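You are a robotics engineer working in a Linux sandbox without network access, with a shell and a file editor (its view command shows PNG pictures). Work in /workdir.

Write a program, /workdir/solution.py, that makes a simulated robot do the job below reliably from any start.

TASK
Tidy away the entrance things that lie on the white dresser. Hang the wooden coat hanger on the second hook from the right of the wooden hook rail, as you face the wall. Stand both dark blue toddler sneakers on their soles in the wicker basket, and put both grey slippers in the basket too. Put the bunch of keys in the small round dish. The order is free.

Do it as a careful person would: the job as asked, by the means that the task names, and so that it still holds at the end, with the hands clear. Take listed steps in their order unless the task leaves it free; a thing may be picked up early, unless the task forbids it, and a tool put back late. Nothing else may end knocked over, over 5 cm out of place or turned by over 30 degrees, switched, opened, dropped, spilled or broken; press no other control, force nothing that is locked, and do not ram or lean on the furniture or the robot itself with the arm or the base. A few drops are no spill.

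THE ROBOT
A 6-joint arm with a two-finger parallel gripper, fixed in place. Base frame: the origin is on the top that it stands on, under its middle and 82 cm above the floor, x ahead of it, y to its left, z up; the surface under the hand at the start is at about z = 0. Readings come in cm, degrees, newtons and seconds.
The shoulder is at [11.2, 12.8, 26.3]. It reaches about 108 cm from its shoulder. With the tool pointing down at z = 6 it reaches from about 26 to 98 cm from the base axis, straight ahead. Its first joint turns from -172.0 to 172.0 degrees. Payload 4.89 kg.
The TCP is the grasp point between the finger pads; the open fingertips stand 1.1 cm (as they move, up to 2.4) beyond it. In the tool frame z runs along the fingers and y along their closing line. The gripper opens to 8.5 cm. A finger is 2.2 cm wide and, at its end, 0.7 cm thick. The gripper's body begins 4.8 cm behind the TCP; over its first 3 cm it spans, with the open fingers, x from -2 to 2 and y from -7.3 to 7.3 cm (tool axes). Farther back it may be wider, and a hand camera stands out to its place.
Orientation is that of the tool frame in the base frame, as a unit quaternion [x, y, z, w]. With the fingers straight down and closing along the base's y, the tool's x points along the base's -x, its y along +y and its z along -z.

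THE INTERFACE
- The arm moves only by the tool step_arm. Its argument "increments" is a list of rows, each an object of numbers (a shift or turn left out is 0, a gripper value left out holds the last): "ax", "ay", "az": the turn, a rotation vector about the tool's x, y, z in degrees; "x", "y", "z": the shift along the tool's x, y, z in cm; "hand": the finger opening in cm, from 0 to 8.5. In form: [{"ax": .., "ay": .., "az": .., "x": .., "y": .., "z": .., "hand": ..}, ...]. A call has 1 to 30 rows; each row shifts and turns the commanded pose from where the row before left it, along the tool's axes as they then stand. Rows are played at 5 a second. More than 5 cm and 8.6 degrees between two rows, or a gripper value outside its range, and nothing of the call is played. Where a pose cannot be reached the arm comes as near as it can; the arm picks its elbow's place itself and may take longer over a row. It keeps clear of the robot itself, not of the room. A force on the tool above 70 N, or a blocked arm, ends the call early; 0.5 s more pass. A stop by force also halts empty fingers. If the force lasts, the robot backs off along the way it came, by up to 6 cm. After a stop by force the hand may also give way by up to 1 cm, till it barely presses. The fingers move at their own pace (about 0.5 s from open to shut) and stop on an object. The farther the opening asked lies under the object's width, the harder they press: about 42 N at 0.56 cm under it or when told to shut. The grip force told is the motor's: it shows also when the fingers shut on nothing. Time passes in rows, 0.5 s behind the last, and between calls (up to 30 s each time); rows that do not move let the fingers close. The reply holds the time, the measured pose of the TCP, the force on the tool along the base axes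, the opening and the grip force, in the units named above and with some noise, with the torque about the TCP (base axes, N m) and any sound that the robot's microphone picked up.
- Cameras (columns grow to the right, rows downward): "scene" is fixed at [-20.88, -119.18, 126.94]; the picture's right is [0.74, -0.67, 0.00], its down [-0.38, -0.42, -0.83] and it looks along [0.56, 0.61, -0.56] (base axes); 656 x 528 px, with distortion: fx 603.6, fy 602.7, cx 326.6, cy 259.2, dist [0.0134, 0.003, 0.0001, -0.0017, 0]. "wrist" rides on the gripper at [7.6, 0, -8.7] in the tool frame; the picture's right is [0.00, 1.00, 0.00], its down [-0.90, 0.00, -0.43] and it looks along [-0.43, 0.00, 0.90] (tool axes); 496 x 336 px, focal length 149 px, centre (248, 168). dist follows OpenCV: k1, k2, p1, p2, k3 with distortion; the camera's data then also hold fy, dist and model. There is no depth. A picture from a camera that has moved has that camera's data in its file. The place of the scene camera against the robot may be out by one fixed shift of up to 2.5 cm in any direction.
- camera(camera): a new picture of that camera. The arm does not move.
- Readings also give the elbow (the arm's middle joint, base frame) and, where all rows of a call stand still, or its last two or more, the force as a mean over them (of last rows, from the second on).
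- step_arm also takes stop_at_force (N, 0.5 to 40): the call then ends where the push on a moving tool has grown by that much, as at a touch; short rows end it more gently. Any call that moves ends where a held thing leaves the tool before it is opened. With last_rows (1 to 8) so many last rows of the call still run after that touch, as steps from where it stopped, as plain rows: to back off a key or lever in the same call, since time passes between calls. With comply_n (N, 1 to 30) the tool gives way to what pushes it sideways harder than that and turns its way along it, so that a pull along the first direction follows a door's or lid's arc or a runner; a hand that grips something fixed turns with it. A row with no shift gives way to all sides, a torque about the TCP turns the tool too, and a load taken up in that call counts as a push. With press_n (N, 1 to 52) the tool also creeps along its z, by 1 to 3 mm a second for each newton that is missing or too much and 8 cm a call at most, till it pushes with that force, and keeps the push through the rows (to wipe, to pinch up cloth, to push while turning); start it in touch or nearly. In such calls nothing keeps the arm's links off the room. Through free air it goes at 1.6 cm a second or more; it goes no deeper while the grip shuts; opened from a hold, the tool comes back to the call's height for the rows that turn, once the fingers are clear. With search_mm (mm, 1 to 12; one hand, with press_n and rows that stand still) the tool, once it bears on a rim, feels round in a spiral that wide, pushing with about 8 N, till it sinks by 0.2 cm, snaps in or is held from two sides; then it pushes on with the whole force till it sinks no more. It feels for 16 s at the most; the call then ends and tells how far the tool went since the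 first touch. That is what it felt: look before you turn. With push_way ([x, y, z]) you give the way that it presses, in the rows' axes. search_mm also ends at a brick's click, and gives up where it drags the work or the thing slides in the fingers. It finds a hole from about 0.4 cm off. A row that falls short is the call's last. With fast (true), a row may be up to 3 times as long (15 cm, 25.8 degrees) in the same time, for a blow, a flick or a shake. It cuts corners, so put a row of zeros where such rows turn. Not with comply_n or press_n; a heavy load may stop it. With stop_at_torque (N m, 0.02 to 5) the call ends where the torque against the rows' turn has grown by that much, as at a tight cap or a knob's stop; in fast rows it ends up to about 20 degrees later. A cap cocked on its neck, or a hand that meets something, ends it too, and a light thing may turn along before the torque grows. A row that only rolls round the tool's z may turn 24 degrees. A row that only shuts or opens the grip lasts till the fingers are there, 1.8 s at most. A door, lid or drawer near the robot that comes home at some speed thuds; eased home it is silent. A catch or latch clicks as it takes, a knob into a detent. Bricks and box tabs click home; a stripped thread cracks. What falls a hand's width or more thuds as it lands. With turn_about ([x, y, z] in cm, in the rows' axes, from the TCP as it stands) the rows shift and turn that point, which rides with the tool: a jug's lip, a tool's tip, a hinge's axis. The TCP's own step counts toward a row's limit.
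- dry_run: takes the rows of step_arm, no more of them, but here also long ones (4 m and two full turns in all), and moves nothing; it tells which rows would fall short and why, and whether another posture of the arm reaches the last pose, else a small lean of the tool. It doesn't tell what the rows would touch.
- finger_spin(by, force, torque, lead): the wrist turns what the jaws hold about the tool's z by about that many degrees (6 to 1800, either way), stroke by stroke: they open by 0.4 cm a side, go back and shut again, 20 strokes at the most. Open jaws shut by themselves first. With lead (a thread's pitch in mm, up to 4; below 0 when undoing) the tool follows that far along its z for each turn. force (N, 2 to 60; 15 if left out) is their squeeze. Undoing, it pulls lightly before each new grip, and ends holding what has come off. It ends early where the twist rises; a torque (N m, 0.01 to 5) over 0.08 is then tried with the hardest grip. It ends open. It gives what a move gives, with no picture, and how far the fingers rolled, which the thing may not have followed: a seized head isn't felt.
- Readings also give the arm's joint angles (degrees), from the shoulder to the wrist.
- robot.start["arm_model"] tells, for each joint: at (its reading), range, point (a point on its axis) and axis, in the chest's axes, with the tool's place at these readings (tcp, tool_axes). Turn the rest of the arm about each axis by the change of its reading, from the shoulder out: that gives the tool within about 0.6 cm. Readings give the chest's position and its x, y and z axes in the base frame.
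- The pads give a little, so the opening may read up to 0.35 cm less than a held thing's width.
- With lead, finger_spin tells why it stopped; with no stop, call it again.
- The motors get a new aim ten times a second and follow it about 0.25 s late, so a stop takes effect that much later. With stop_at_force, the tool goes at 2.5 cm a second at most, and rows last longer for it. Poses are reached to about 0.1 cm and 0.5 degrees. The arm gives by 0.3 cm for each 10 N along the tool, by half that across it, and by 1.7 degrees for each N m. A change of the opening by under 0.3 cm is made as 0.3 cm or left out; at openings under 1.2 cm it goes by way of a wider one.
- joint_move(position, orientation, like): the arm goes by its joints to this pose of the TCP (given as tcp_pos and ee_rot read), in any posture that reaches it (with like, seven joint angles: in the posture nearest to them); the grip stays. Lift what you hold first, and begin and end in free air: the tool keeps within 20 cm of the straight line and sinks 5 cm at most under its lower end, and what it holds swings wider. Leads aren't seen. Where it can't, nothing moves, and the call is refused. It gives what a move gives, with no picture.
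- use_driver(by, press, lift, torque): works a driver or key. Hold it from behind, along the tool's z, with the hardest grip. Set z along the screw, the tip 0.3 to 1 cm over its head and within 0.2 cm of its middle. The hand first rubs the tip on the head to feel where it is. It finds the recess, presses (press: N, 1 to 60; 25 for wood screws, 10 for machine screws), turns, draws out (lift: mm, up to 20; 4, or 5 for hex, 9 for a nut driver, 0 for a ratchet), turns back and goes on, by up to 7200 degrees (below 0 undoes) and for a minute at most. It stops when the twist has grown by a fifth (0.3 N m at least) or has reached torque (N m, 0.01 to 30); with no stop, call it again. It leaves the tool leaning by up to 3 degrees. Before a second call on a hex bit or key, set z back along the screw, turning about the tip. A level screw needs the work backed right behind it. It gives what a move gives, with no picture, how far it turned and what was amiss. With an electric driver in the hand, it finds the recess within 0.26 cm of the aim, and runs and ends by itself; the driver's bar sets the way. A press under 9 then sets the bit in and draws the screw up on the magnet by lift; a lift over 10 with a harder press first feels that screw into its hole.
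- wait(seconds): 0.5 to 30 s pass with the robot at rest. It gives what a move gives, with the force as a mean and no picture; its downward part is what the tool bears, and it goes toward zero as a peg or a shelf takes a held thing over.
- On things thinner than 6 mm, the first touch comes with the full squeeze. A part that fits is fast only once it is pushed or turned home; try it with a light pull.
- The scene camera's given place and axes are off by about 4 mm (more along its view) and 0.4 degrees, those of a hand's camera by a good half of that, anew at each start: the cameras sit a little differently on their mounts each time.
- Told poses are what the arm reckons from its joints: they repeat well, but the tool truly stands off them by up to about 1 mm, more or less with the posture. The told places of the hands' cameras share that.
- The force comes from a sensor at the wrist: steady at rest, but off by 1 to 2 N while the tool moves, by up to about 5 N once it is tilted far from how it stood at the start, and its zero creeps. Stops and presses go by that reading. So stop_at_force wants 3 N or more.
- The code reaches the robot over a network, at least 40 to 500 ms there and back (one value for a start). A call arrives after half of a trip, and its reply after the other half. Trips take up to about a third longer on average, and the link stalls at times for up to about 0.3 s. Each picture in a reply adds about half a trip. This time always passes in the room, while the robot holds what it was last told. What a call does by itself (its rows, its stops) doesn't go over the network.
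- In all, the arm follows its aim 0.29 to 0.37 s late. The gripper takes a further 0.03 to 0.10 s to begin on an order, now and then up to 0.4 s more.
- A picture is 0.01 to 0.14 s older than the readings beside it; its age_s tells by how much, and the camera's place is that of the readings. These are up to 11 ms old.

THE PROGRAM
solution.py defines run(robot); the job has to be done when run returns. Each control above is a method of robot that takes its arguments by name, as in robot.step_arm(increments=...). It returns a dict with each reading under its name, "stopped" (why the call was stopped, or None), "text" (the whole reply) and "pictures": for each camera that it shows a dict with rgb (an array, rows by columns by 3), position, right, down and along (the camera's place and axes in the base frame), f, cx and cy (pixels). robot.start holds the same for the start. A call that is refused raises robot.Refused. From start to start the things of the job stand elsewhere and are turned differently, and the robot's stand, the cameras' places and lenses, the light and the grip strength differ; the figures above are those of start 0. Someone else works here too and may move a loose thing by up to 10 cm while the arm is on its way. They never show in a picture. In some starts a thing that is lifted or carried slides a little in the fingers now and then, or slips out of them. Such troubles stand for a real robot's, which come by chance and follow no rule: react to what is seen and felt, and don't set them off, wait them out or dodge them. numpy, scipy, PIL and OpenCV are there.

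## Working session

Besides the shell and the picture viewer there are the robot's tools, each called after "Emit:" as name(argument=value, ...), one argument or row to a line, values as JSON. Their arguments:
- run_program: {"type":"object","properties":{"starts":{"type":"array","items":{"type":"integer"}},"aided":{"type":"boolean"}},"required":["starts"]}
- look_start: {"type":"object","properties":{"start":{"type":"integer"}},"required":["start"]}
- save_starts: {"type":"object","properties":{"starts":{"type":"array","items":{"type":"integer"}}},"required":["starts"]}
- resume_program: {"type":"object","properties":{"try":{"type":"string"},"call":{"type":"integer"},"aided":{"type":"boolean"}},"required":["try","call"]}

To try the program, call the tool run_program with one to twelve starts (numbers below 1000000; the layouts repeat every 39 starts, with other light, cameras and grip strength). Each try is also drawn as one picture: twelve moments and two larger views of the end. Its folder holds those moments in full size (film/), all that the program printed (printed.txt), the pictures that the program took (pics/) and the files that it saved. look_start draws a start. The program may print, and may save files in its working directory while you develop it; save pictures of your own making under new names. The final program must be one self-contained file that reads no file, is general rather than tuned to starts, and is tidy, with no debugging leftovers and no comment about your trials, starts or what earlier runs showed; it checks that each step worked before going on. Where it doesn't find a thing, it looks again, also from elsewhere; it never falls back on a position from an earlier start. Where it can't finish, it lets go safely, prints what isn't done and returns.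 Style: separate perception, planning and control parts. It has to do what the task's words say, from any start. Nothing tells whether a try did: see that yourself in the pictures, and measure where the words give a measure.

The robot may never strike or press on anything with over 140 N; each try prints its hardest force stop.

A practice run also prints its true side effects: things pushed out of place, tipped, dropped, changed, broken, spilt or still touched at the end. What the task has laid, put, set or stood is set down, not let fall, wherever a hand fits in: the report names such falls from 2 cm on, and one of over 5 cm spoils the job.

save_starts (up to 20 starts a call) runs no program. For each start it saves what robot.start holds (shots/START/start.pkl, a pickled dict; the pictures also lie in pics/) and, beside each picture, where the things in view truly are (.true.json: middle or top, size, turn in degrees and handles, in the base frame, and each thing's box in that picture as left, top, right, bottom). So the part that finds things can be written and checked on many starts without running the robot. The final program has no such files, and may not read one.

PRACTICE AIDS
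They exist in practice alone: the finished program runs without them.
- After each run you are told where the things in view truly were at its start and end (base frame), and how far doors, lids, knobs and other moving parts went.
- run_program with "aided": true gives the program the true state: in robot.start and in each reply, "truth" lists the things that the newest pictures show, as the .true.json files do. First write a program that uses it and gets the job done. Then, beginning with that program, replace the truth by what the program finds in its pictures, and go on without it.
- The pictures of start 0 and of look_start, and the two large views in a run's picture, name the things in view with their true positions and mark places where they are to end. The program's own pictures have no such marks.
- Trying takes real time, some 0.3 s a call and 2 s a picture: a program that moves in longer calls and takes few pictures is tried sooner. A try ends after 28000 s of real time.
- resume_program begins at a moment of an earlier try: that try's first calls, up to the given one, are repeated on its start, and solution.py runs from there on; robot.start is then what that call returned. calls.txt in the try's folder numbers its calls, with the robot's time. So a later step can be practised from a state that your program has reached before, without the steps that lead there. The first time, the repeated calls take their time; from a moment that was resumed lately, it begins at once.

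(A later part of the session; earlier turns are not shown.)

```bash
cd /workdir/dev && cat src/30_perception.py
```

```text
# =============================================================================
# Perception: fitting the shapes of the things to pictures of the wrist camera
# =============================================================================

def ramp(value, zero, one):
    return np.clip((value - zero) / (one - zero), 0, 1)


@dataclass
class Pixels:
    """What is known of each pixel of a picture."""
    light: np.ndarray            # 1 is as light as the dresser's top nearby
    red: np.ndarray              # the logs of red and of blue over green
    blue: np.ndarray

    def neutral(self, width):
        return ramp(np.hypot(self.red, self.blue), 2 * width, width)

    def contrast(self):
        light = np.log(cv2.GaussianBlur(self.light, (0, 0), 0.6))
        return cv2.morphologyEx(light, cv2.MORPH_GRADIENT, np.ones((3, 3), np.uint8))

    def lines(self):
        """The depth of thin dark lines, and the steepness of steps."""
        light = np.log(self.light)
        filled = cv2.morphologyEx(light, cv2.MORPH_CLOSE, np.ones((5, 5), np.uint8))
        steep = np.hypot(cv2.Sobel(filled, -1, 1, 0), cv2.Sobel(filled, -1, 0, 1)) / 8
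        return cv2.GaussianBlur(filled - light + steep, (0, 0), 0.5)


COLOURS = {                      # how well a pixel suits each colour, from 0 to 1
    "any": lambda p: np.ones_like(p.light),
    "white": lambda p: ramp(p.light, 0.5, 0.85) * p.neutral(0.07),
    "smooth": lambda p: ramp(p.light, 0.5, 0.8) * p.neutral(0.07) * ramp(p.contrast(), 0.14, 0.05),
    "grey": lambda p: ramp(p.light, 0.3, 0.45) * ramp(p.light, 1.0, 0.78) * p.neutral(0.07),
    "dark": lambda p: ramp(p.light, 0.55, 0.3) * p.neutral(0.13),
    "black": lambda p: ramp(p.light, 0.5, 0.25) * ramp(p.red, 0.28, 0.12),
    "clutter": lambda p: np.maximum(ramp(p.light, 0.4, 0.28), 1 - p.neutral(0.12))
    * (1 - COLOURS["wicker"](p)) * (1 - COLOURS["wood"](p)),
    "metal": lambda p: ramp(p.light, 0.95, 0.55),
    "line": lambda p: 1 - 0.02 / np.maximum(p.lines() + 0.005, 0.02),
    "navy": lambda p: (ramp(p.light, 0.72, 0.45) * ramp(p.blue, -0.05, 0.08)
                       * ramp(p.red, -0.25, -0.1)),
    "blue": lambda p: ramp(p.blue - p.red, 0.05, 0.3) * ramp(p.blue, 0, 0.1),
    "brass": lambda p: ramp(p.red - p.blue, 0.05, 0.3),
    "wicker": lambda p: (ramp(p.blue, -0.1, -0.27) * ramp(p.red, 0.03, 0.13)
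                         * ramp(p.red + p.blue, 0.25, 0.05)),
    "wood": lambda p: (ramp(p.red, 0.07, 0.2) * ramp(p.red, 0.9, 0.65) * ramp(p.blue, 0.02, -0.07)
                       * ramp(p.red + p.blue, -0.15, -0.03)),
}


class View:
    """A picture with its camera, freed of colour cast, and what the robot hides in it."""

    def __init__(self, picture, robot_balls):
        self.frame = Pose(picture["position"],
                          np.c_[picture["right"], picture["down"], picture["along"]])
        self.focal = float(picture["f"])
        self.centre = np.array([picture["cx"], picture["cy"]], float) - 0.5
        rgb = np.asarray(picture["rgb"], np.float32) + 8
        self.free = self._free_pixels(rgb.shape[:2], robot_balls)
        self.pixels = self._balanced(rgb)
        self._maps = {}

    def _free_pixels(self, shape, robot_balls):
        free = np.ones(shape, np.uint8)
        corners = unit(np.vstack([block((-1, 1), (-1, 1), (-1, 1)), np.eye(3), -np.eye(3)]))
        for *middle, radius in robot_balls:
            local = self.frame.local(middle + 1.15 * radius * corners)
            if local[:, 2].min() > 0.3:
                pixels = self.project(self.frame.world(local)).clip(-5000, 5000)
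                cv2.fillConvexPoly(free, cv2.convexHull(pixels.astype(np.int32)), 0)
        return cv2.erode(free, np.ones((3, 3), np.uint8)).astype(np.float32)

    def _balanced(self, rgb):
        light = rgb.mean(2)
        soft = cv2.GaussianBlur(rgb, (0, 0), 0.7)
        tint = np.log(soft[..., ::2] / soft[..., 1:2])
        bright = (self.free > 0) & (light > np.median(light[self.free > 0])) & (light < 250)
        cast = np.zeros(2, np.float32)
        for reach in (0.16, 0.1, 0.06, 0.04):
            near = bright & (np.abs(tint - cast).max(2) < reach)
            if near.sum() > 200:
                cast = np.median(tint[near], axis=0)
        plain = np.where(np.abs(tint - cast).max(2) < 0.08, soft.mean(2), 0) * self.free
        white = np.percentile(plain[plain > 0], 75) if plain.any() else light.max()
        nearby = cv2.morphologyEx(cv2.medianBlur(plain.astype(np.float32), 5), cv2.MORPH_CLOSE,
                                  np.ones((61, 61), np.uint8))
        nearby = cv2.GaussianBlur(nearby.clip(0.7 * white, 1.25 * white), (0, 0), 8)
        return Pixels(light / nearby, tint[..., 0] - cast[0], tint[..., 1] - cast[1])

    def project(self, points):
        local = self.frame.local(points)
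        return self.centre + self.focal * local[..., :2] / np.maximum(local[..., 2:], 0.05)

    def depth(self, points):
        return self.frame.local(points)[..., 2]

    def suits(self, colour):
        """Per pixel: how well it suits the colour, its log lightness, and whether it counts."""
        if colour not in self._maps:
            layers = COLOURS[colour](self.pixels), np.log(self.pixels.light), self.free
            self._maps[colour] = np.dstack(layers).astype(np.float32)
        return self._maps[colour]

    def sample(self, colour, pixels):
        """The three values of suits at a table of pixels."""
        values = cv2.remap(self.suits(colour), pixels.astype(np.float32), None, cv2.INTER_LINEAR)
        return values[..., 0], values[..., 1], values[..., 2]


@dataclass
class Probes:
    """Points of a thing at which a view is asked whether it shows the thing there."""
    colour: str
    points: np.ndarray           # in the thing's frame
    weights: np.ndarray
    outward: np.ndarray = None   # on an outline: the way out of it in the picture,
    inner: np.ndarray = None     # and how many pixels inward the middle lies
    thin: bool = False


class Outline:
    """The outline of a convex piece in a view."""

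    def __init__(self, view, pose, corners):
        pixels = view.project(pose.world(corners)).clip(-3000, 3000)
        order = cv2.convexHull(pixels.astype(np.float32), returnPoints=False).ravel()
        self.corners, self.pixels = corners[order], pixels[order]
        self.sides = np.roll(self.pixels, -1, 0) - self.pixels
        self.outward = unit(self.sides[:, ::-1] * (1, -1))

    def inset(self, pixels):
        """How far inside it each pixel lies."""
        return ((self.pixels - pixels[:, None]) * self.outward).sum(2).min(1)

    def spread(self):
        """Points evenly along it, with the way out at each."""
        marks = np.r_[0, np.cumsum(np.linalg.norm(self.sides, axis=1) + 1e-9)]
        count = int(np.clip(marks[-1] / 3, 12, 70))
        at = np.interp((np.arange(count) + 0.5) / count * marks[-1], marks, range(len(marks)))
        index, share = at.astype(int), (at % 1)[:, None]
        points = (1 - share) * self.corners[index] + share * np.roll(self.corners, -1, 0)[index]
        return points, self.outward[index]


def wire_probes(view, pose, wire):
    marks = np.r_[0, np.cumsum(np.linalg.norm(np.diff(wire.points, axis=0), axis=1))]
    count = int(np.clip(marks[-1] / 0.7, 4, 24))
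    at = (np.arange(count) + 0.5) / count * marks[-1]
    points, ahead = (np.column_stack([np.interp(s, marks, axis) for axis in wire.points.T])
                     for s in (at, at + 0.05))
    eye = pose.local(view.frame.p)
    side = unit(np.cross(ahead - points, eye - points)) * wire.radius
    rims = np.vstack([points + side, points - side])
    across = view.project(pose.world(rims)) - view.project(pose.world(np.vstack([points] * 2)))
    return Probes(wire.colour, rims, np.full(2 * count, wire.weight * marks[-1] / count),
                  unit(across), np.linalg.norm(across, axis=1), thin=True)


def probes_of(kind, view, pose):
    """The probes along a thing's visible outlines and over its faces."""
    eye = pose.local(view.frame.p)
    shown = [piece for piece in kind.pieces if piece.facing is None
             or unit(eye - piece.corners.mean(0)) @ piece.facing > 0.2]
    outlines = [Outline(view, pose, piece.corners) if isinstance(piece, Solid) else None
                for piece in shown]
    found = []
    for index, (piece, outline) in enumerate(zip(shown, outlines)):
        if outline is None:
            groups = [wire_probes(view, pose, piece)]
        else:
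            points, outward = outline.spread()
            length = np.linalg.norm(np.roll(points, 1, 0) - points, axis=1) * piece.weight
            middle = points.mean(0)
            inner = ((view.project(pose.world(points)) - view.project(pose.world(middle)))
                     * outward).sum(1)
            face = middle + (points - middle) * np.resize((0.8, 0.3, 0.6), len(points))[:, None]
            groups = [Probes(piece.colour, points, length * piece.outlined, outward, inner),
                      Probes(piece.colour, face, length)]
        for probes in groups:
            pixels = view.project(pose.world(probes.points))
            for other, cover in enumerate(outlines):
                merges = shown[other].colour == piece.colour and probes.outward is not None
                hides = other > index and shown[other].colour != piece.colour
                if cover is not None and other != index and (merges or hides):
                    ahead = pixels if probes.outward is None else pixels + probes.outward
                    probes.weights[cover.inset(ahead) > 0.3] = 0
            if probes.weights.any():
                found.append(probes)
    return found


def agreement(kind, views, pose, shifts, turns, slack):
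    """How well the views show the thing, for poses near pose, and how much of it they see.

    The poses are given as shifts and turns in the thing's frame; slack (cm) is
    how far from an outline its two sides are compared.
    """
    sums = np.zeros((2, 2, len(shifts)))     # of outlines and faces: score and weight
    most_seen = 0.0
    for view in views:
        total = seen = 0.0
        nearness = min(1.0, 30 / np.linalg.norm(pose.world(kind.balls[:, :3]) - view.frame.p, axis=1).min())
        for probes in probes_of(kind, view, pose):
            points = pose.world(probes.points @ turns.transpose(0, 2, 1) + shifts[:, None])
            pixels, depth = view.project(points), view.depth(pose.world(probes.points))
            weights = probes.weights * (depth > 2) * nearness
            if probes.outward is None:
                score, _, free = view.sample(probes.colour, pixels)
            else:
                reach = np.maximum(slack * view.focal / np.maximum(depth, 2), 1.0)[:, None]
                inward = probes.inner[:, None] if probes.thin else np.minimum(reach, probes.inner[:, None])
                suits, light, free = view.sample(probes.colour, pixels - inward * probes.outward)
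                beyond, light_beyond, free_beyond = view.sample(
                    probes.colour, pixels + np.maximum(2 * reach - inward, reach) * probes.outward)
                step = np.abs(light - light_beyond)
                score = 0.5 * (suits - beyond) + 0.6 * suits * step / (step + 0.25)
                free = free * free_beyond
            sums[int(probes.outward is None)] += (score * free) @ weights, free @ weights
            total += weights.sum()
            seen += free.mean(0) @ weights
        most_seen = max(most_seen, seen / (total + 1e-9))
    outline, face = sums[:, 0] / (sums[:, 1] + 3)
    return 0.7 * outline + 0.3 * face, most_seen


@dataclass
class Sighting:
    """Where a thing seems to be, how well the pictures agree, and how much of it they show."""
    kind: Kind
    pose: Pose
    score: float
    seen: float

    @property
    def balls(self):
        return placed(self.kind.balls, self.pose)

    @property
    def floor(self):
        """The height of its lowest point."""
        return float(self.pose.world(self.kind.corners)[:, 2].min())

    @property
    def convincing(self):
        return self.score > self.kind.convincing and self.seen > 0.4


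def level_freedom(pose, shift, turn):
    """Shifts and turns, in a thing's frame, that slide it over a level surface."""
    x, y, z = pose.R
    return np.array([[*x * shift, 0, 0, 0], [*y * shift, 0, 0, 0], [0, 0, 0, *z * turn]])


def settling_freedom(pose):
    """How a thing may shift and tip as it is let go."""
    return np.vstack([level_freedom(pose, 0.8, 5), [0, 0, 0, 8, 0, 0], [0, 0, 0, 0, 3, 0]])


def clearest(views, points, count=3):
    """The few views that show the points from nearest and most fully."""
    def worth(view):
        free = view.sample("any", view.project(points)[None])[2] * (view.depth(points) > 2)
        return free.mean() ** 2 / np.linalg.norm(points.mean(0) - view.frame.p) ** 2

    return sorted(views, key=worth, reverse=True)[:count]


def refine(kind, views, pose, freedom, rounds=8):
    """Improve a pose along the rows of freedom (shift and turn), each a typical error."""
    views = clearest(views, pose.world(kind.balls[:, :3]))
    random = np.random.default_rng(0)
    count = 40 * len(freedom)
    spread = np.eye(len(freedom))
    for _ in range(rounds):
        draws = random.standard_normal((count, len(freedom))) @ spread
        draws[0] = 0
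        steps = draws @ freedom
        turns = Rotation.from_rotvec(steps[:, 3:], degrees=True).as_matrix()
        slack = 0.6 * np.linalg.norm(steps[:, :3].std(0))
        scores, _ = agreement(kind, views, pose, steps[:, :3], turns, slack)
        best = draws[np.argsort(-scores)[:count // 8]]
        step = best.mean(0) @ freedom
        pose = pose @ Pose(step[:3], Rotation.from_rotvec(step[3:], degrees=True).as_matrix())
        spread = np.linalg.cholesky(0.75 * np.cov(best.T) + 0.22 * spread.T @ spread).T
    score, seen = agreement(kind, views, pose, np.zeros((1, 3)), np.eye(3)[None], 0)
    return Sighting(kind, pose, float(score[0]), seen)


def seen_from_above(views, colour, points):
    """The mean of how well the views suit a colour at a table of points."""
    total, count = 0.0, 0.02
    for view in views:
        suits, _, free = view.sample(colour, view.project(points))
        weight = free * np.maximum(unit(view.frame.p - points)[..., 2], 0) ** 4
        weight = weight * (view.depth(points) > 2)
        total, count = total + suits * weight, count + weight
    return (total / count).astype(np.float32)


def footprints(kind, pose, cell):
    """Per colour of a thing: a piece of it, its height, and the mask from above."""
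    shapes = [(piece, pose.world(piece.corners if isinstance(piece, Solid) else piece.points))
              for piece in kind.pieces
              if piece.facing is None or (pose.R @ piece.facing)[2] > 0.5]
    half = int(max(np.abs(points[:, :2]).max() for _, points in shapes) / cell) + 4
    masks, looks = {}, {}
    for piece, points in shapes:
        mask = np.zeros((2 * half + 1,) * 2, np.uint8)
        cells = np.round(16 * (points[:, :2] / cell + half)).astype(np.int32)
        if isinstance(piece, Solid):
            cv2.fillConvexPoly(mask, cv2.convexHull(cells), 1, shift=4)
        else:
            cv2.polylines(mask, [cells], False, 1, shift=4)
        masks = {colour: other & ~mask for colour, other in masks.items()} | {
            piece.colour: masks.get(piece.colour, 0) | mask}
        looks[piece.colour] = piece, points[:, 2].mean()
    return [(*looks[colour], mask) for colour, mask in masks.items() if mask.any()]


def proposals(kind, views, area, rest, cell, count):
    """Rough poses at which a thing, resting in one way, may lie on the floor of an area."""
    grid = area.floor(cell)
    yaws = np.arange(0, kind.period, 12)
    layers, scores = {}, []
    for yaw in yaws:
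        score = 0
        for piece, height, mask in footprints(kind, Pose(R=rot_z(yaw)) @ rest, cell):
            if piece.colour not in layers:
                layers[piece.colour] = seen_from_above(views, piece.colour, grid + height * UP)
            ring = ndimage.binary_dilation(mask, iterations=3) & (mask == 0)
            kernel = piece.weight * (mask / mask.sum() - piece.outlined * ring / ring.sum())
            score = score + cv2.filter2D(layers[piece.colour], -1, kernel.astype(np.float32),
                                         borderType=cv2.BORDER_REPLICATE)
        scores.append(score)
    scores = np.array(scores)
    peaks = np.argwhere((scores == ndimage.maximum_filter(scores, (7, 5, 5), mode="wrap"))
                        & (scores > 0.05))
    peaks = peaks[np.argsort(-scores[tuple(peaks.T)])][:count]
    return [Pose(grid[row, column], area.frame.R @ rot_z(yaws[turn])) @ rest
            for turn, row, column in peaks]


def distinct(sightings, taken=()):
    """The sightings that run neither into a better one nor into what is taken."""
    kept = []
    for sighting in sorted(sightings, key=lambda s: -s.score):
        if all(ball_gap(sighting.balls, other.balls) > -1.0 for other in [*kept, *taken]):
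            kept.append(sighting)
    return kept


def search(kind, views, area, rests=(Pose(),), count=8):
    """Sightings of a kind of thing on the floor of an area, the best first."""
    rough = [refine(kind, views, pose, level_freedom(pose, 1.3 * kind.cell, 8), rounds=3)
             for rest in rests for pose in proposals(kind, views, area, rest, kind.cell, count)]
    rough.sort(key=lambda sighting: -sighting.score)
    return distinct([refine(kind, views, s.pose, level_freedom(s.pose, 0.6 * kind.cell, 4), rounds=5)
                     for s in rough[:count // 2 + len(rests)]])


def around(point, reach, height=0.0):
    """The square area about a point."""
    return Box(Pose((point[0], point[1], 0)), (-reach, -reach, height), (reach, reach, height))


def refine_held(kind, view, tool, hold):
    """The pose of a held thing, which can slide along the pads and pivot between them."""
    axes, grip = hold.R, hold.local((0, 0, 0))           # the tool's, in the thing's frame
    shifts = [[*axis * size, 0, 0, 0] for axis, size in zip(axes, (0.5, 0.15, 0.4))]
    turns = [[*np.cross(grip, np.radians(axis * size)), *axis * size]
             for axis, size in zip(axes, (2.0, 5.0, 1.5))]
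    return refine(kind, [view], tool @ hold, np.array(shifts + turns), rounds=14)


def find_hanging(views, hook):
    """The hanger if it hangs on the hook, else None."""
    freedom = np.diag([0.6, 0.6, 0.6, 3, 6, 3])
    found = [refine(HANGER, views, hanger_at(hook, overturned, 0, -4.2, 63.7, 0), freedom, rounds=12)
             for overturned in (False, True)]
    best = max(found, key=lambda sighting: sighting.score)
    x, y, z = hook.local(best.pose.world(HANGER_LOOP))
    return best if best.convincing and abs(x) < 2 and -7.5 < y and abs(z - 64) < 2 else None


def find_rail(views, wall):
    """The best sighting of the rail on a wall that is roughly known."""
    starts = [wall @ Pose((x, y, 0)) for x in np.arange(-27.5, 28, 5.5) for y in (-5, 0, 5)]
    still = np.zeros((1, 3)), np.eye(3)[None]
    starts.sort(key=lambda pose: -agreement(RAIL, views, pose, *still, slack=3)[0][0])
    return max((refine(RAIL, views, pose, level_freedom(pose, 2.5, 2)) for pose in starts[:3]),
               key=lambda sighting: sighting.score)


def find_clutter(views, area, known):
    """Balls that fill what stands in an area besides the known things."""
    cell, heights = 1.6, np.arange(0.8, CLUTTER_HEIGHT - 1, 1.6)
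    grid = area.floor(cell)
    top = np.zeros(grid.shape[:2])
    for below, height in zip([0, *heights], heights):
        points = grid + height * UP
        shown = empty = 0
        for view in views:
            suits, _, free = view.sample("clutter", view.project(points))
            counts = (free > 0.99) & (view.depth(points) > 2)
            shown, empty = shown + counts, empty + counts * (1 - suits)
        top[(shown >= 2) & (empty < 0.28 * shown) & (top == below)] = height
    top[~ndimage.binary_opening(top > 0, np.ones((2, 2)))] = 0
    balls = np.c_[(grid + top[..., None] * UP)[top > 0], np.full((top > 0).sum(), 0.9)]
    for thing in known:
        spans = np.linalg.norm(balls[:, None, :2] - thing[:, :2], axis=-1) - thing[:, 3]
        balls = balls[spans.min(1) > 2.0]
    return balls
```

```bash
cd /workdir/dev && cat src/40_planning.py src/50_control.py
```

```text
# =============================================================================
# Planning: what is in the way, routes, and where to look, grip and let go
# =============================================================================

ROBOT_STAND = [Box(Pose(), (-16, -19, 0), (19, 14, 10.5)),      # base plate
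               Box(Pose(), (-1.5, -7.5, 0), (13.5, 7.5, 33)),   # first joint
               Box(Pose(), (-12, -19, 0), (-4, -11, 85)),       # mast
               Box(Pose(), (-14, -21, 82), (0, -7, 98))]        # mast head
UPPER_ARM_BALLS = np.vstack([[[0, 14, 0, 6.3]], ball_row((0, 13.8, 8), (0, 13.8, 35), 4.8, 5),
                             [[0, 14, UPPER_ARM, 6.3]]])
FOREARM_BALLS = np.vstack([[[0, 2, 0, 6.2]], ball_row((0, 0.7, 8), (0, 0.7, 32), 4.2, 5),
                           ball_row((0, -1.5, FOREARM), (0, 6, FOREARM), 4.3, 3)])
WRIST_BALLS = ball_row((-2.2, 0, 0), (6, 0, 0), 4.3, 3)
FINGER_BALLS = 12                          # the first of hand_balls


def hand_balls(opening):
    """Balls that cover the hand, in the tool frame."""
    tip, pad = fingertip(opening), opening / 2
    sides = list(itertools.product((-1, 1), (-1, 1)))
    knuckle = (4.7 + 0.13 * opening - 0.004 * opening ** 2 + 0.35, -6.3 - 0.28 * opening)
    balls = [[0.5 * a, b * (pad + 0.65), tip - back, 0.65]
             for back in (0.65, 1.9, 3.2) for a, b in sides]
    for y, z in np.linspace((pad + 2.15, tip - 5.1), knuckle, 3):
        balls += [[a, b * y, z, 1.1] for a, b in sides]
    balls += [[0, 2.2, -8.8, 3.0], [0, -2.2, -8.8, 3.0], [-4, 0, -10.7, 2.1],
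              [8.2, 0.6, -10, 2.0], [8.2, -0.6, -10, 2.0], [5.3, 0, -12, 1.2]]
    return np.vstack([balls, ball_row((0, 0, -12.8), (0, 0, -26.5), 4.3, 5)])


def placed(balls, frame):
    return np.c_[frame.world(balls[:, :3]), balls[:, 3]]


def robot_balls(q, tool, opening):
    """Balls that cover what the wrist camera can see of the robot."""
    balls = [placed(hand_balls(opening)[:-8], tool)]
    if q is not None:
        upper, fore = link_frames(q)[:2]
        balls += [placed(UPPER_ARM_BALLS, upper), placed(FOREARM_BALLS, fore)]
    return np.vstack(balls)


def ball_gap(some, others):
    spans = cdist(some[:, :3], others[:, :3]) - some[:, 3:] - others[:, 3]
    return float(spans.min(initial=np.inf))


def box_gap(balls, boxes):
    return min([float((box.distance(balls[:, :3]) - balls[:, 3]).min()) for box in boxes],
               default=np.inf)


@dataclass
class Obstacles:
    """What the robot has to keep off, besides itself and the dresser's top."""
    boxes: list = field(default_factory=list)
    things: list = field(default_factory=list)       # arrays of balls

    def gap(self, balls):
        return min([box_gap(balls, self.boxes)] + [ball_gap(balls, t) for t in self.things])

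    def clearance(self, q, opening, load=None):
        """The least gap of the robot, with its load, to anything."""
        upper, fore, wrist, tool = link_frames(q)
        upper, fore = placed(UPPER_ARM_BALLS, upper), placed(FOREARM_BALLS, fore)
        wrist, hand = placed(WRIST_BALLS, wrist), placed(hand_balls(opening), tool)
        arm = np.vstack([upper[3:], fore, wrist, hand[FINGER_BALLS:]])
        front = hand if load is None else np.vstack([hand, placed(load, tool)])
        every = np.vstack([upper[3:], fore, wrist, front])
        return min(self.gap(every), float((arm[:, 2] - arm[:, 3]).min()),
                   box_gap(every, ROBOT_STAND), ball_gap(np.vstack([wrist, front]), upper),
                   ball_gap(front, fore[:6]))

    def clearance_along(self, poses, opening, load=None):
        """The least gap over tool poses that follow each other; -inf if one is out of reach."""
        least, before = np.inf, None
        for pose in poses:
            q = joints_for(pose)
            if q is None or (before is not None and np.abs(q - before).max() > 60):
                return -np.inf
            least, before = min(least, self.clearance(q, opening, load)), q
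        return least


def wall_boxes(wall, with_fittings=True):
    """The wall, and the layer before it in which hooks and cupboards stand out."""
    boxes = [Box(wall, (-200, 0, -10), (200, 50, 250))]
    if with_fittings:
        boxes.append(Box(wall, (-200, -11.5, 36), (200, 0, 80)))
    return boxes


def basket_walls(basket):
    walls = []
    for turn in range(4):
        out, half = BASKET_INSIDE[turn % 2], BASKET_OUTSIDE[1 - turn % 2]
        foot = basket @ Pose(R=rot_z(90 * turn)) @ Pose((out, 0, 0), rot_y(BASKET_FLARE))
        walls.append(Box(foot, (0, -half, 0), (1.5, half, BASKET_HEIGHT + 0.2)))
    return walls


def travel_obstacles(wall, basket):
    """For free travel everything on the dresser counts as one layer of clutter."""
    clutter = Box(Pose(), (-200, -200, -10), (200, 200, CLUTTER_HEIGHT))
    solid = Box(basket, (*-BASKET_OUTSIDE, 0), (*BASKET_OUTSIDE, BASKET_HEIGHT))
    return Obstacles(wall_boxes(wall) + [clutter, solid])


def plan_route(start, goal, obstacles, opening, load=None):
    """Joint angles to pass through from start to goal, or None if no way is clear."""
    def gap(q):
        return obstacles.clearance(q, opening, load)

    def clear(a, b):
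        steps = np.linspace(a, b, 2 + int(np.abs(b - a) @ (0.4, 0.4, 0.3, 0.15, 0.15, 0.15)))
        near_end = np.minimum(np.abs(steps - start).max(1), np.abs(steps - goal).max(1)) < 12
        return all(gap(q) >= (end_margin if near else margin) for q, near in zip(steps, near_end))

    def shifted(q, inward, rise):
        tool = tool_at(q)
        return joints_for(tool.moved(rise * UP - inward * heading(bearing(tool.p - SHOULDER))))

    ends = min(gap(start), gap(goal))
    margin, end_margin = np.clip(ends - 0.3, 0.8, 2.0), min(ends - 0.3, 2.0)
    routes = [[start, goal]]
    for inward, rise in [(0, 6), (0, 12), (8, 8), (8, 18), (18, 0), (18, 12), (-10, 12), (30, 10)]:
        a, b = shifted(start, inward, rise), shifted(goal, inward, rise)
        routes += [[start, *via, goal] for via in ([a], [b], [a, b])
                   if all(q is not None for q in via)]
    for swing, lift, bend in itertools.product((0, -25, 25, -50, 50), (5, 25), (105, 75)):
        hub = (start + goal) / 2
        hub[:5] = hub[0] + swing, lift, bend, lift + bend, 90
        routes.append([start, hub, goal])
        routes.append([start, np.r_[hub[:5], start[5]], np.r_[hub[:5], goal[5]], goal])
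    routes.sort(key=lambda r: np.sum(np.abs(np.diff(r, axis=0)) @ (1, 1, 0.7, 0.3, 0.3, 0.1)))
    return next((r for r in routes if all(map(clear, r, r[1:]))), None)


def plan_look(target, toward, distance, obstacles, now, opening, load=None, wide=None):
    """A tool pose whose camera sees target from about that direction and distance.

    The target comes to lie in the part of the picture that the hand leaves free,
    and the picture's long side along the direction wide, if one is given.
    """
    toward = unit(toward)
    side = unit(np.cross(toward, UP if abs(toward[2]) < 0.9 else (1, 0, 0)))
    base = np.c_[side, np.cross(toward, side), toward]
    options = []
    for tilt in range(0, 61, 10):
        for way, roll, scale in itertools.product(range(0, 360 if tilt else 1, 45),
                                                  range(0, 360, 30), (1, 1.25, 1.55)):
            axes = base @ rot_z(way) @ rot_x(tilt) @ rot_z(roll - way)
            pose = Pose(target - axes @ (LENS + (0, 0, distance * scale)), axes)
            q = joints_for(pose)
            if q is not None:
                effort = np.abs(q - now) @ (0.05, 0.05, 0.05, 0.05, 0.05, 0.08)
                askew = 0 if wide is None else 50 * (1 - (axes[:, 1] @ wide) ** 2)
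                options.append((askew + tilt + 60 * (scale - 1) + effort, q, pose))
    options.sort(key=lambda option: option[0])
    return next((pose for _, q, pose in options
                 if obstacles.clearance(q, opening, load) > 2.5), None)


@dataclass
class Grasp:
    """Where the tool takes a thing, how wide it opens, and where it comes from."""
    tool: Pose
    opening: float
    hover: Pose
    near: Pose
    slide: np.ndarray = None         # for a thing that is only drawn along: by how much

    @staticmethod
    def at(tool, opening, run=7.0):
        return Grasp(tool, opening, tool.back(run).moved((13 - run) * UP), tool.back(run))

    def carried(self, motion):
        """The same grasp of the thing after it has made a motion."""
        return replace(self, tool=motion @ self.tool, hover=motion @ self.hover, near=motion @ self.near)

    def clearance(self, obstacles, enough):
        gap = obstacles.clearance_along([self.tool], self.opening)
        if gap < enough:
            return gap
        poses = [self.hover, *way_in(self.near, self.tool, 4)]
        return obstacles.clearance_along(poses, self.opening)


@dataclass
class Drop:
    """Where the tool sets a thing down, and where it comes from."""
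    tool: Pose
    hover: Pose


def way_in(hover, tool, steps=5):
    return [hover.toward(tool, share) for share in np.linspace(0, 1, steps)]


def best_of(options, clearance_of, enough, least=0.0):
    """The cheapest (cost, option) that is clear enough, else the best trade of both.

    clearance_of takes an option and the gap under which it is of no interest.
    """
    best, best_value = None, -np.inf
    for cost, option in sorted(options, key=lambda pair: pair[0]):
        wanted = max(least, (best_value + cost) / 30)
        if wanted >= enough:
            break
        gap = clearance_of(option, wanted)
        if gap >= wanted:
            best, best_value = option, 30 * min(gap, enough) - cost
    return best


def best_grasp(options, make, obstacles, enough, least=0.0):
    option = best_of(options, lambda o, wanted: make(*o).clearance(obstacles, wanted), enough, least)
    return None if option is None else make(*option)


def low_grasp(point, yaw, pitch, opening, lean=0.0):
    """A grasp whose open fingertips reach down to the height of the point."""
    low_corner = FINGER_HALF_WIDTH * abs(sin(pitch)) + opening / 2 * abs(sin(lean))
    tips = Pose(np.add(point, low_corner * UP), tool_axes(yaw, pitch, lean))
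    return Grasp.at(tips.back(fingertip(opening)), opening, run=5.0)


# ---- Shoes ------------------------------------------------------------------

def roll_of(shoe):
    """How far a shoe is rolled about its length."""
    return bearing((shoe.R[2, 2], shoe.R[2, 1]))


def plan_shoe_grasp(sighting, obstacles):
    """Take a shoe across its waist, tilting only as far as room and reach ask."""
    kind, shoe = sighting.kind, sighting.pose
    roll = roll_of(shoe)
    square = (roll + 45) % 90 - 45                   # the lean at which the pads lie flat on it
    if abs(roll) < 45:
        places = [(-2.3, 0, 4.0), (-3.8, 0, 4.0)] if kind is SNEAKER else [(-2.3, 0, 2.9), (-3.8, 0, 2.9)]
    else:
        places = [(1.5, 0, 2.1), (2.8, 0, 1.9)] if kind is SNEAKER else [(0.5, 0, 2.0), (2.2, 0, 1.6)]
    options = []
    for flip, place, skew, (opening, aside), pitch, lean in itertools.product(
            (0, 180), places, (0, -7, 7), ((7.2, 0), (6.2, 0), (7.8, 1.1), (7.8, -1.1)),
            (0, 12, 24, 36, -12, -24), (0, 8, -8, 16, -16, 24, -24, 32, -32)):
        askew = abs(lean - square * cos(flip))
        cost = (10 * (flip > 0) + 6 * (place != places[0]) + abs(skew) + 8 * (opening != 7.2)
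                + 0.5 * abs(pitch) + 1.2 * askew)
        options.append((cost, (flip, place, skew, opening, aside, pitch, lean)))

    def grasp(flip, place, skew, opening, aside, pitch, lean):
        point = shoe.world(place) + aside * heading(shoe.yaw + 90)
        low_corner = fingertip(4) + (opening / 2 + 0.7) * abs(sin(lean)) + 0.4 * abs(sin(pitch))
        point[2] = max(point[2], sighting.floor + low_corner + 0.5)
        return Grasp.at(Pose(point, tool_axes(shoe.yaw + flip + skew, pitch, lean)), opening)

    return best_grasp(options, grasp, obstacles, enough=1.2, least=-0.3)


def plan_shoe_drop(kind, hold, width, frame, spots, obstacles, most_tilt, leans=28):
    """Set a held shoe down across a frame's x, on one of its spots: (cost, x, y).

    hold is the shoe's pose in the tool frame, and width the opening that frees it.
    Beside a wall the hand only has room if it leans away, and the shoe with it.
    """
    load, corners = placed(kind.balls, hold), hold.world(kind.corners)
    middle = hold.world(kind.corners.mean(0) * UP)
    toe_turn = bearing(tool_axes(0) @ hold.R[:, 0])
    options = []
    for toe, lean, pitch in itertools.product((90, -90), range(-leans, leans + 1, 4),
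                                              range(-36, 37, 6)):
        axes = frame.R @ tool_axes(toe - toe_turn, pitch, lean)
        shoe = Pose(R=axes @ hold.R)
        slope = np.degrees(np.arcsin(abs(shoe.R[2, 0])))
        if shoe.tilt <= most_tilt and slope < 20:
            cost = (1.5 if kind is SNEAKER else 0.3) * abs(roll_of(shoe)) + 1.5 * slope \
                + 0.2 * abs(lean) + 0.1 * abs(pitch)
            options += [(cost + extra, (axes, x, y)) for extra, x, y in spots]

    def drop(axes, x, y):
        spot = frame.world((x, y, 0)) - axes @ middle
        spot[2] = frame.p[2] - (corners @ axes.T)[:, 2].min()
        return Drop(Pose(spot, axes), Pose(spot + (BASKET_HEIGHT + 2.0) * UP, axes))

    def clearance(option, wanted):
        d = drop(*option)
        gap = obstacles.clearance_along([d.tool], width)
        if gap < wanted:
            return gap
        return min(gap, obstacles.clearance_along(way_in(d.hover, d.tool), width - 1, load) + 0.4)

    option = best_of(options, clearance, enough=0.7, least=-0.6)
    return None if option is None else drop(*option)


def basket_spots(kind):
    """Slippers go to the basket's ends; that leaves its middle for the sneakers to stand in."""
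    slots = (10.8, 10.4, 9.6, 8.5, 6.5, 4.0, 0.0) if kind is SLIPPER else (
        3.75, 4.3, 3.2, 5.2, 2.2, 0.0, 6.5, 8.0)
    return [(12 * abs(slot - slots[0]) + 5 * abs(across), side * slot, across)
            for slot in slots for side in (1, -1) for across in (0, 0.8, -0.8)]


def plan_free_spot(wall, obstacles):
    """A frame on the dresser, in easy reach and as far as can be from everything."""
    robot = wall.local(SHOULDER)
    spots = [p for p in Box(wall, (-30, robot[1] + 2, 0), (60, -30, 0)).floor(3).reshape(-1, 3)
             if 42 < apart(p, SHOULDER) < 80]
    spot = max(spots, key=lambda p: obstacles.gap(np.array([[*p[:2], 3, 0]])))
    return Pose(spot, rot_z(bearing(spot - SHOULDER) + 90))


# ---- The hanger -------------------------------------------------------------

# The way of the loop's middle onto a hook, in the hook's frame, and how far the
# hanger's foot is swung out from the wall, so that its wood clears the lower prong.
THREADING = np.array([[0.0, -16.0, 70.4, 26], [0.0, -9.7, 70.4, 26], [0.0, -8.2, 69.5, 26],
                      [0.2, -7.0, 68.1, 26], [0.5, -6.25, 66.5, 26], [0.6, -5.5, 65.2, 23],
                      [0.5, -4.9, 64.3, 14]])


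def hanger_at(hook, overturned, x, y, z, swing):
    axes = rot_x(90 - swing) @ rot_y(180 * overturned)
    return hook @ Pose(np.array([-x if overturned else x, y, z]) - axes @ HANGER_LOOP, axes)


def plan_threading(hook, hold):
    """Tool poses that bring a held hanger before the bare wall, to the hook and onto it."""
    overturned = hold.R[2, 2] > 0
    return [hanger_at(hook, overturned, *step) @ hold.inverse()
            for step in (THREADING[0] - (0, 2, 12, 0), *THREADING)]


def plan_hanger_grasp(sighting, obstacles, hook, at_wall):
    """Take an arm of the hanger near its middle, so that the hand can also hang it up."""
    hanger = sighting.pose
    face_up = hanger if hanger.tilt < 90 else hanger @ HANGER_OVERTURNED
    options = [(2.5 * (out - 5.5) + abs(pitch) + 2 * abs(lean), (side, out, pitch, lean))
               for side, out, pitch, lean in itertools.product(
                   (-1, 1), (5.5, 6.5, 7.5, 9, 10.5), range(-24, 33, 4), (0, 5, -5, 10, -10))]

    def grasp(side, out, pitch, lean):
        point = face_up.world((side * out, -0.98 - (out - 5) * np.tan(np.radians(HANGER_SLOPE)), 0))
        inward = face_up.R @ (-side * cos(HANGER_SLOPE), sin(HANGER_SLOPE), 0)
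        rise = 0.15 + (fingertip(3.5) - fingertip(6.2)) * cos(pitch)
        return low_grasp(point + rise * UP, bearing(inward), pitch, 6.2, lean)

    def clearance(option, wanted):
        g = grasp(*option)
        gap = g.clearance(obstacles, wanted)
        if gap < wanted:
            return gap
        return min(gap, at_wall.clearance_along(plan_threading(hook, g.tool.inverse() @ hanger), 6.2))

    option = best_of(options, clearance, enough=1.2)
    return None if option is None else grasp(*option)


# ---- The keys ---------------------------------------------------------------

def plan_keys_pinch(sighting, obstacles):
    """Pinch the flat keys between their ring and a key's tip; that takes an upright hand."""
    options = [(0.2 * abs(angle) + 2 * pitch, (angle, side, pitch))
               for angle, side, pitch in itertools.product(KEY_FAN, (90, -90), (0, 4))]

    def grasp(angle, side, pitch):
        middle = sighting.pose.world(KEY_RING + (KEY_LENGTH - KEY_RING_RADIUS) / 2 * heading(angle))
        yaw = sighting.pose.yaw + angle + side
        return low_grasp((*middle[:2], 0), yaw, pitch, FULL_OPENING)

    return best_grasp(options, grasp, obstacles, enough=1.0, least=0.2)


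def plan_keys_slide(sighting, obstacles, wall):
    """Press the shut fingers on the keys and draw them to where they can be pinched.

    They go no nearer to the dresser's front edge than they, or the robot, already are.
    """
    keys = sighting.pose
    inward = bearing(SHOULDER - keys.p)
    front = min(wall.local(keys.p)[1], wall.local(SHOULDER)[1])

    def room(shift, wanted):
        end = replace(sighting, pose=keys.moved(shift))
        if wall.local(end.pose.p)[1] < front or plan_keys_pinch(end, obstacles) is None:
            return -np.inf
        start = obstacles.gap(sighting.balls)
        way = min(obstacles.gap(sighting.balls + (*share * shift, 0)) for share in np.linspace(0.2, 1, 9))
        return way if way < start - 0.1 else max(way, 1.0)

    shifts = [(length + 0.1 * abs(turn), length * heading(inward + turn))
              for length in range(4, 32, 2) for turn in range(-75, 76, 15)
              if apart(keys.p + length * heading(inward + turn), SHOULDER) < 88]
    shift = best_of(shifts, room, enough=1.5, least=0.2)
    if shift is None:
        return None

    def press(turn, pitch):
        axes = tool_axes(inward + 180 + turn, pitch)
        edge = (-FINGER_HALF_WIDTH * np.sign(pitch), 0, fingertip(0))
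        return Grasp.at(Pose(keys.world((-0.6, 0.4, KEYS_HEIGHT)) - axes @ edge, axes), 0.0, run=4.0)

    def clearance(option, wanted):
        g = press(*option)
        return min(g.clearance(obstacles, wanted), g.carried(Pose(shift / 2)).clearance(obstacles, wanted),
                   g.carried(Pose(shift)).clearance(obstacles, wanted))

    options = [(pitch + 0.1 * abs(turn), (turn, pitch))
               for pitch in range(5, 61, 5) for turn in range(-40, 41, 5)]
    option = best_of(options, clearance, enough=1.0)
    return None if option is None else replace(press(*option), slide=shift)


def plan_keys_drop(dish, hold, width, obstacles):
    """Lower the keys over the dish's middle till the opened fingertips are just over its side."""
    outward = bearing(dish.p - SHOULDER)
    middle = hold.world((-0.1, 0, 0.35))
    tips = block((-FINGER_HALF_WIDTH, FINGER_HALF_WIDTH), (-width / 2 - 0.7, width / 2 + 0.7),
                 (fingertip(width - 1),))

    def drop(turn, pitch):
        axes = tool_axes(outward + turn, pitch)
        reach = (tips - middle) @ axes.T
        side = np.interp(np.hypot(reach[:, 0], reach[:, 1]), (DISH_FLOOR_RADIUS, DISH_RADIUS),
                         (DISH_FLOOR, DISH_HEIGHT))
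        tool = Pose(dish.p + (side - reach[:, 2]).max() * UP - axes @ middle, axes)
        return Drop(tool, tool.back(4).moved(8 * UP))

    def clearance(option, wanted):
        d = drop(*option)
        return obstacles.clearance_along(way_in(d.hover, d.tool, 3), width)

    options = [(pitch + 0.02 * abs(turn), (turn, pitch))
               for pitch in range(0, 61, 3) for turn in range(-180, 180, 5 if pitch else 20)]
    option = best_of(options, clearance, enough=1.0)
    return None if option is None else drop(*option)

# =============================================================================
# Control: moving the arm and the fingers
# =============================================================================

class Trouble(Exception):
    """A step could not be done as planned."""


class Arm:
    """The robot's controls in terms of tool poses."""

    MAX_ROWS = 30

    def __init__(self, robot):
        self.robot = robot
        self._read(robot.start)
        self.aim = self.pose                 # the commanded pose

    def _read(self, reply):
        self.pose = Pose(reply["tcp_pos"], Rotation.from_quat(reply["ee_rot"]).as_matrix())
        self.joints = np.delete(np.array(reply["joint angles"], float), 2)
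        self.opening = float(reply["gripper_width"])
        self.squeeze = float(reply["gripper_force"])
        self.force = np.array(reply["contact_force"], float)
        self.stopped = reply["stopped"]

    def _play(self, poses, opening=None, **options):
        """One call through the poses.  True if it ran to its end."""
        rows = []
        for before, after in zip([self.aim, *poses], poses):
            steps = [*before.local(after.p), *before.turn_to(after)]
            rows.append(dict(zip(("x", "y", "z", "ax", "ay", "az"), map(float, steps))))
            if opening is not None:
                rows[-1]["hand"] = float(np.clip(opening, 0, FULL_OPENING))
        self._read(self.robot.step_arm(increments=rows, **options))
        distance, angle = self.pose.gap(poses[-1])
        arrived = not self.stopped and distance < 1.0 and angle < 3.0
        self.aim = poses[-1] if arrived else self.pose
        return arrived

    def _follow(self, path, step, opening=None, **options):
        """Follow closely spaced poses, starting and ending gently."""
        gaps = np.array([a.gap(b) for a, b in zip(path, path[1:])])
        marks = np.r_[0, np.cumsum((gaps / (step, min(8.0, 2.5 * step))).max(1) + 1e-9)]
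        calls = int(np.ceil(marks[-1] / (self.MAX_ROWS - 3)))
        length = marks[-1] / calls
        count = int(np.ceil(length + 2)) if length > 1 else 1
        pace = np.minimum(1, np.minimum(np.arange(1, count + 1), np.arange(count, 0, -1)) / 3)
        for call in range(calls):
            at = np.interp(length * (call + np.cumsum(pace) / pace.sum()), marks, range(len(path)))
            index = np.minimum(at.astype(int), len(path) - 2)
            poses = [path[i].toward(path[i + 1], a - i) for i, a in zip(index, at)]
            if not self._play(poses, opening, **options):
                return False
        return True

    def straight(self, goal, step=2.0, touch=None, opening=None):
        """Move in a straight line; with touch, stop at that force.  True on arrival."""
        options = {} if touch is None else {"stop_at_force": touch}
        return self._follow([self.aim, goal], step, opening, **options)

    def along(self, route, goal, step=4.0, opening=None):
        """Move through a route of joint angles to the goal.  True on arrival."""
        path = [self.aim]
        for a, b in zip(route, route[1:]):
            path += map(tool_at, np.linspace(a, b, 2 + int(np.abs(b - a).max() / 2))[1:])
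        path[-1] = goal
        return self._follow(path, step, opening)

    def fingers(self, opening):
        return self._play([self.aim] * 2, opening)

    def pinch_flat(self, grasp):
        """Shut on something thin, with the fingertips gliding over the dresser."""
        self.straight(grasp.tool.moved(-UP), step=0.5, touch=4)
        tips, opening = self.pose.back(-fingertip(self.opening)).moved(0.02 * UP), self.opening
        while opening > 4.5 and self.squeeze < 6:
            opening -= 0.45
            self._play([tips.back(fingertip(opening))] * 2, opening)
        self.fingers(self.opening - 0.6)

    def holds(self):
        return self.opening > 0.8 and self.squeeze > 4

    def rest(self, seconds):
        self._read(self.robot.wait(seconds=seconds))

    def picture(self):
        return self.robot.camera(camera="wrist")["pictures"]["wrist"]
```

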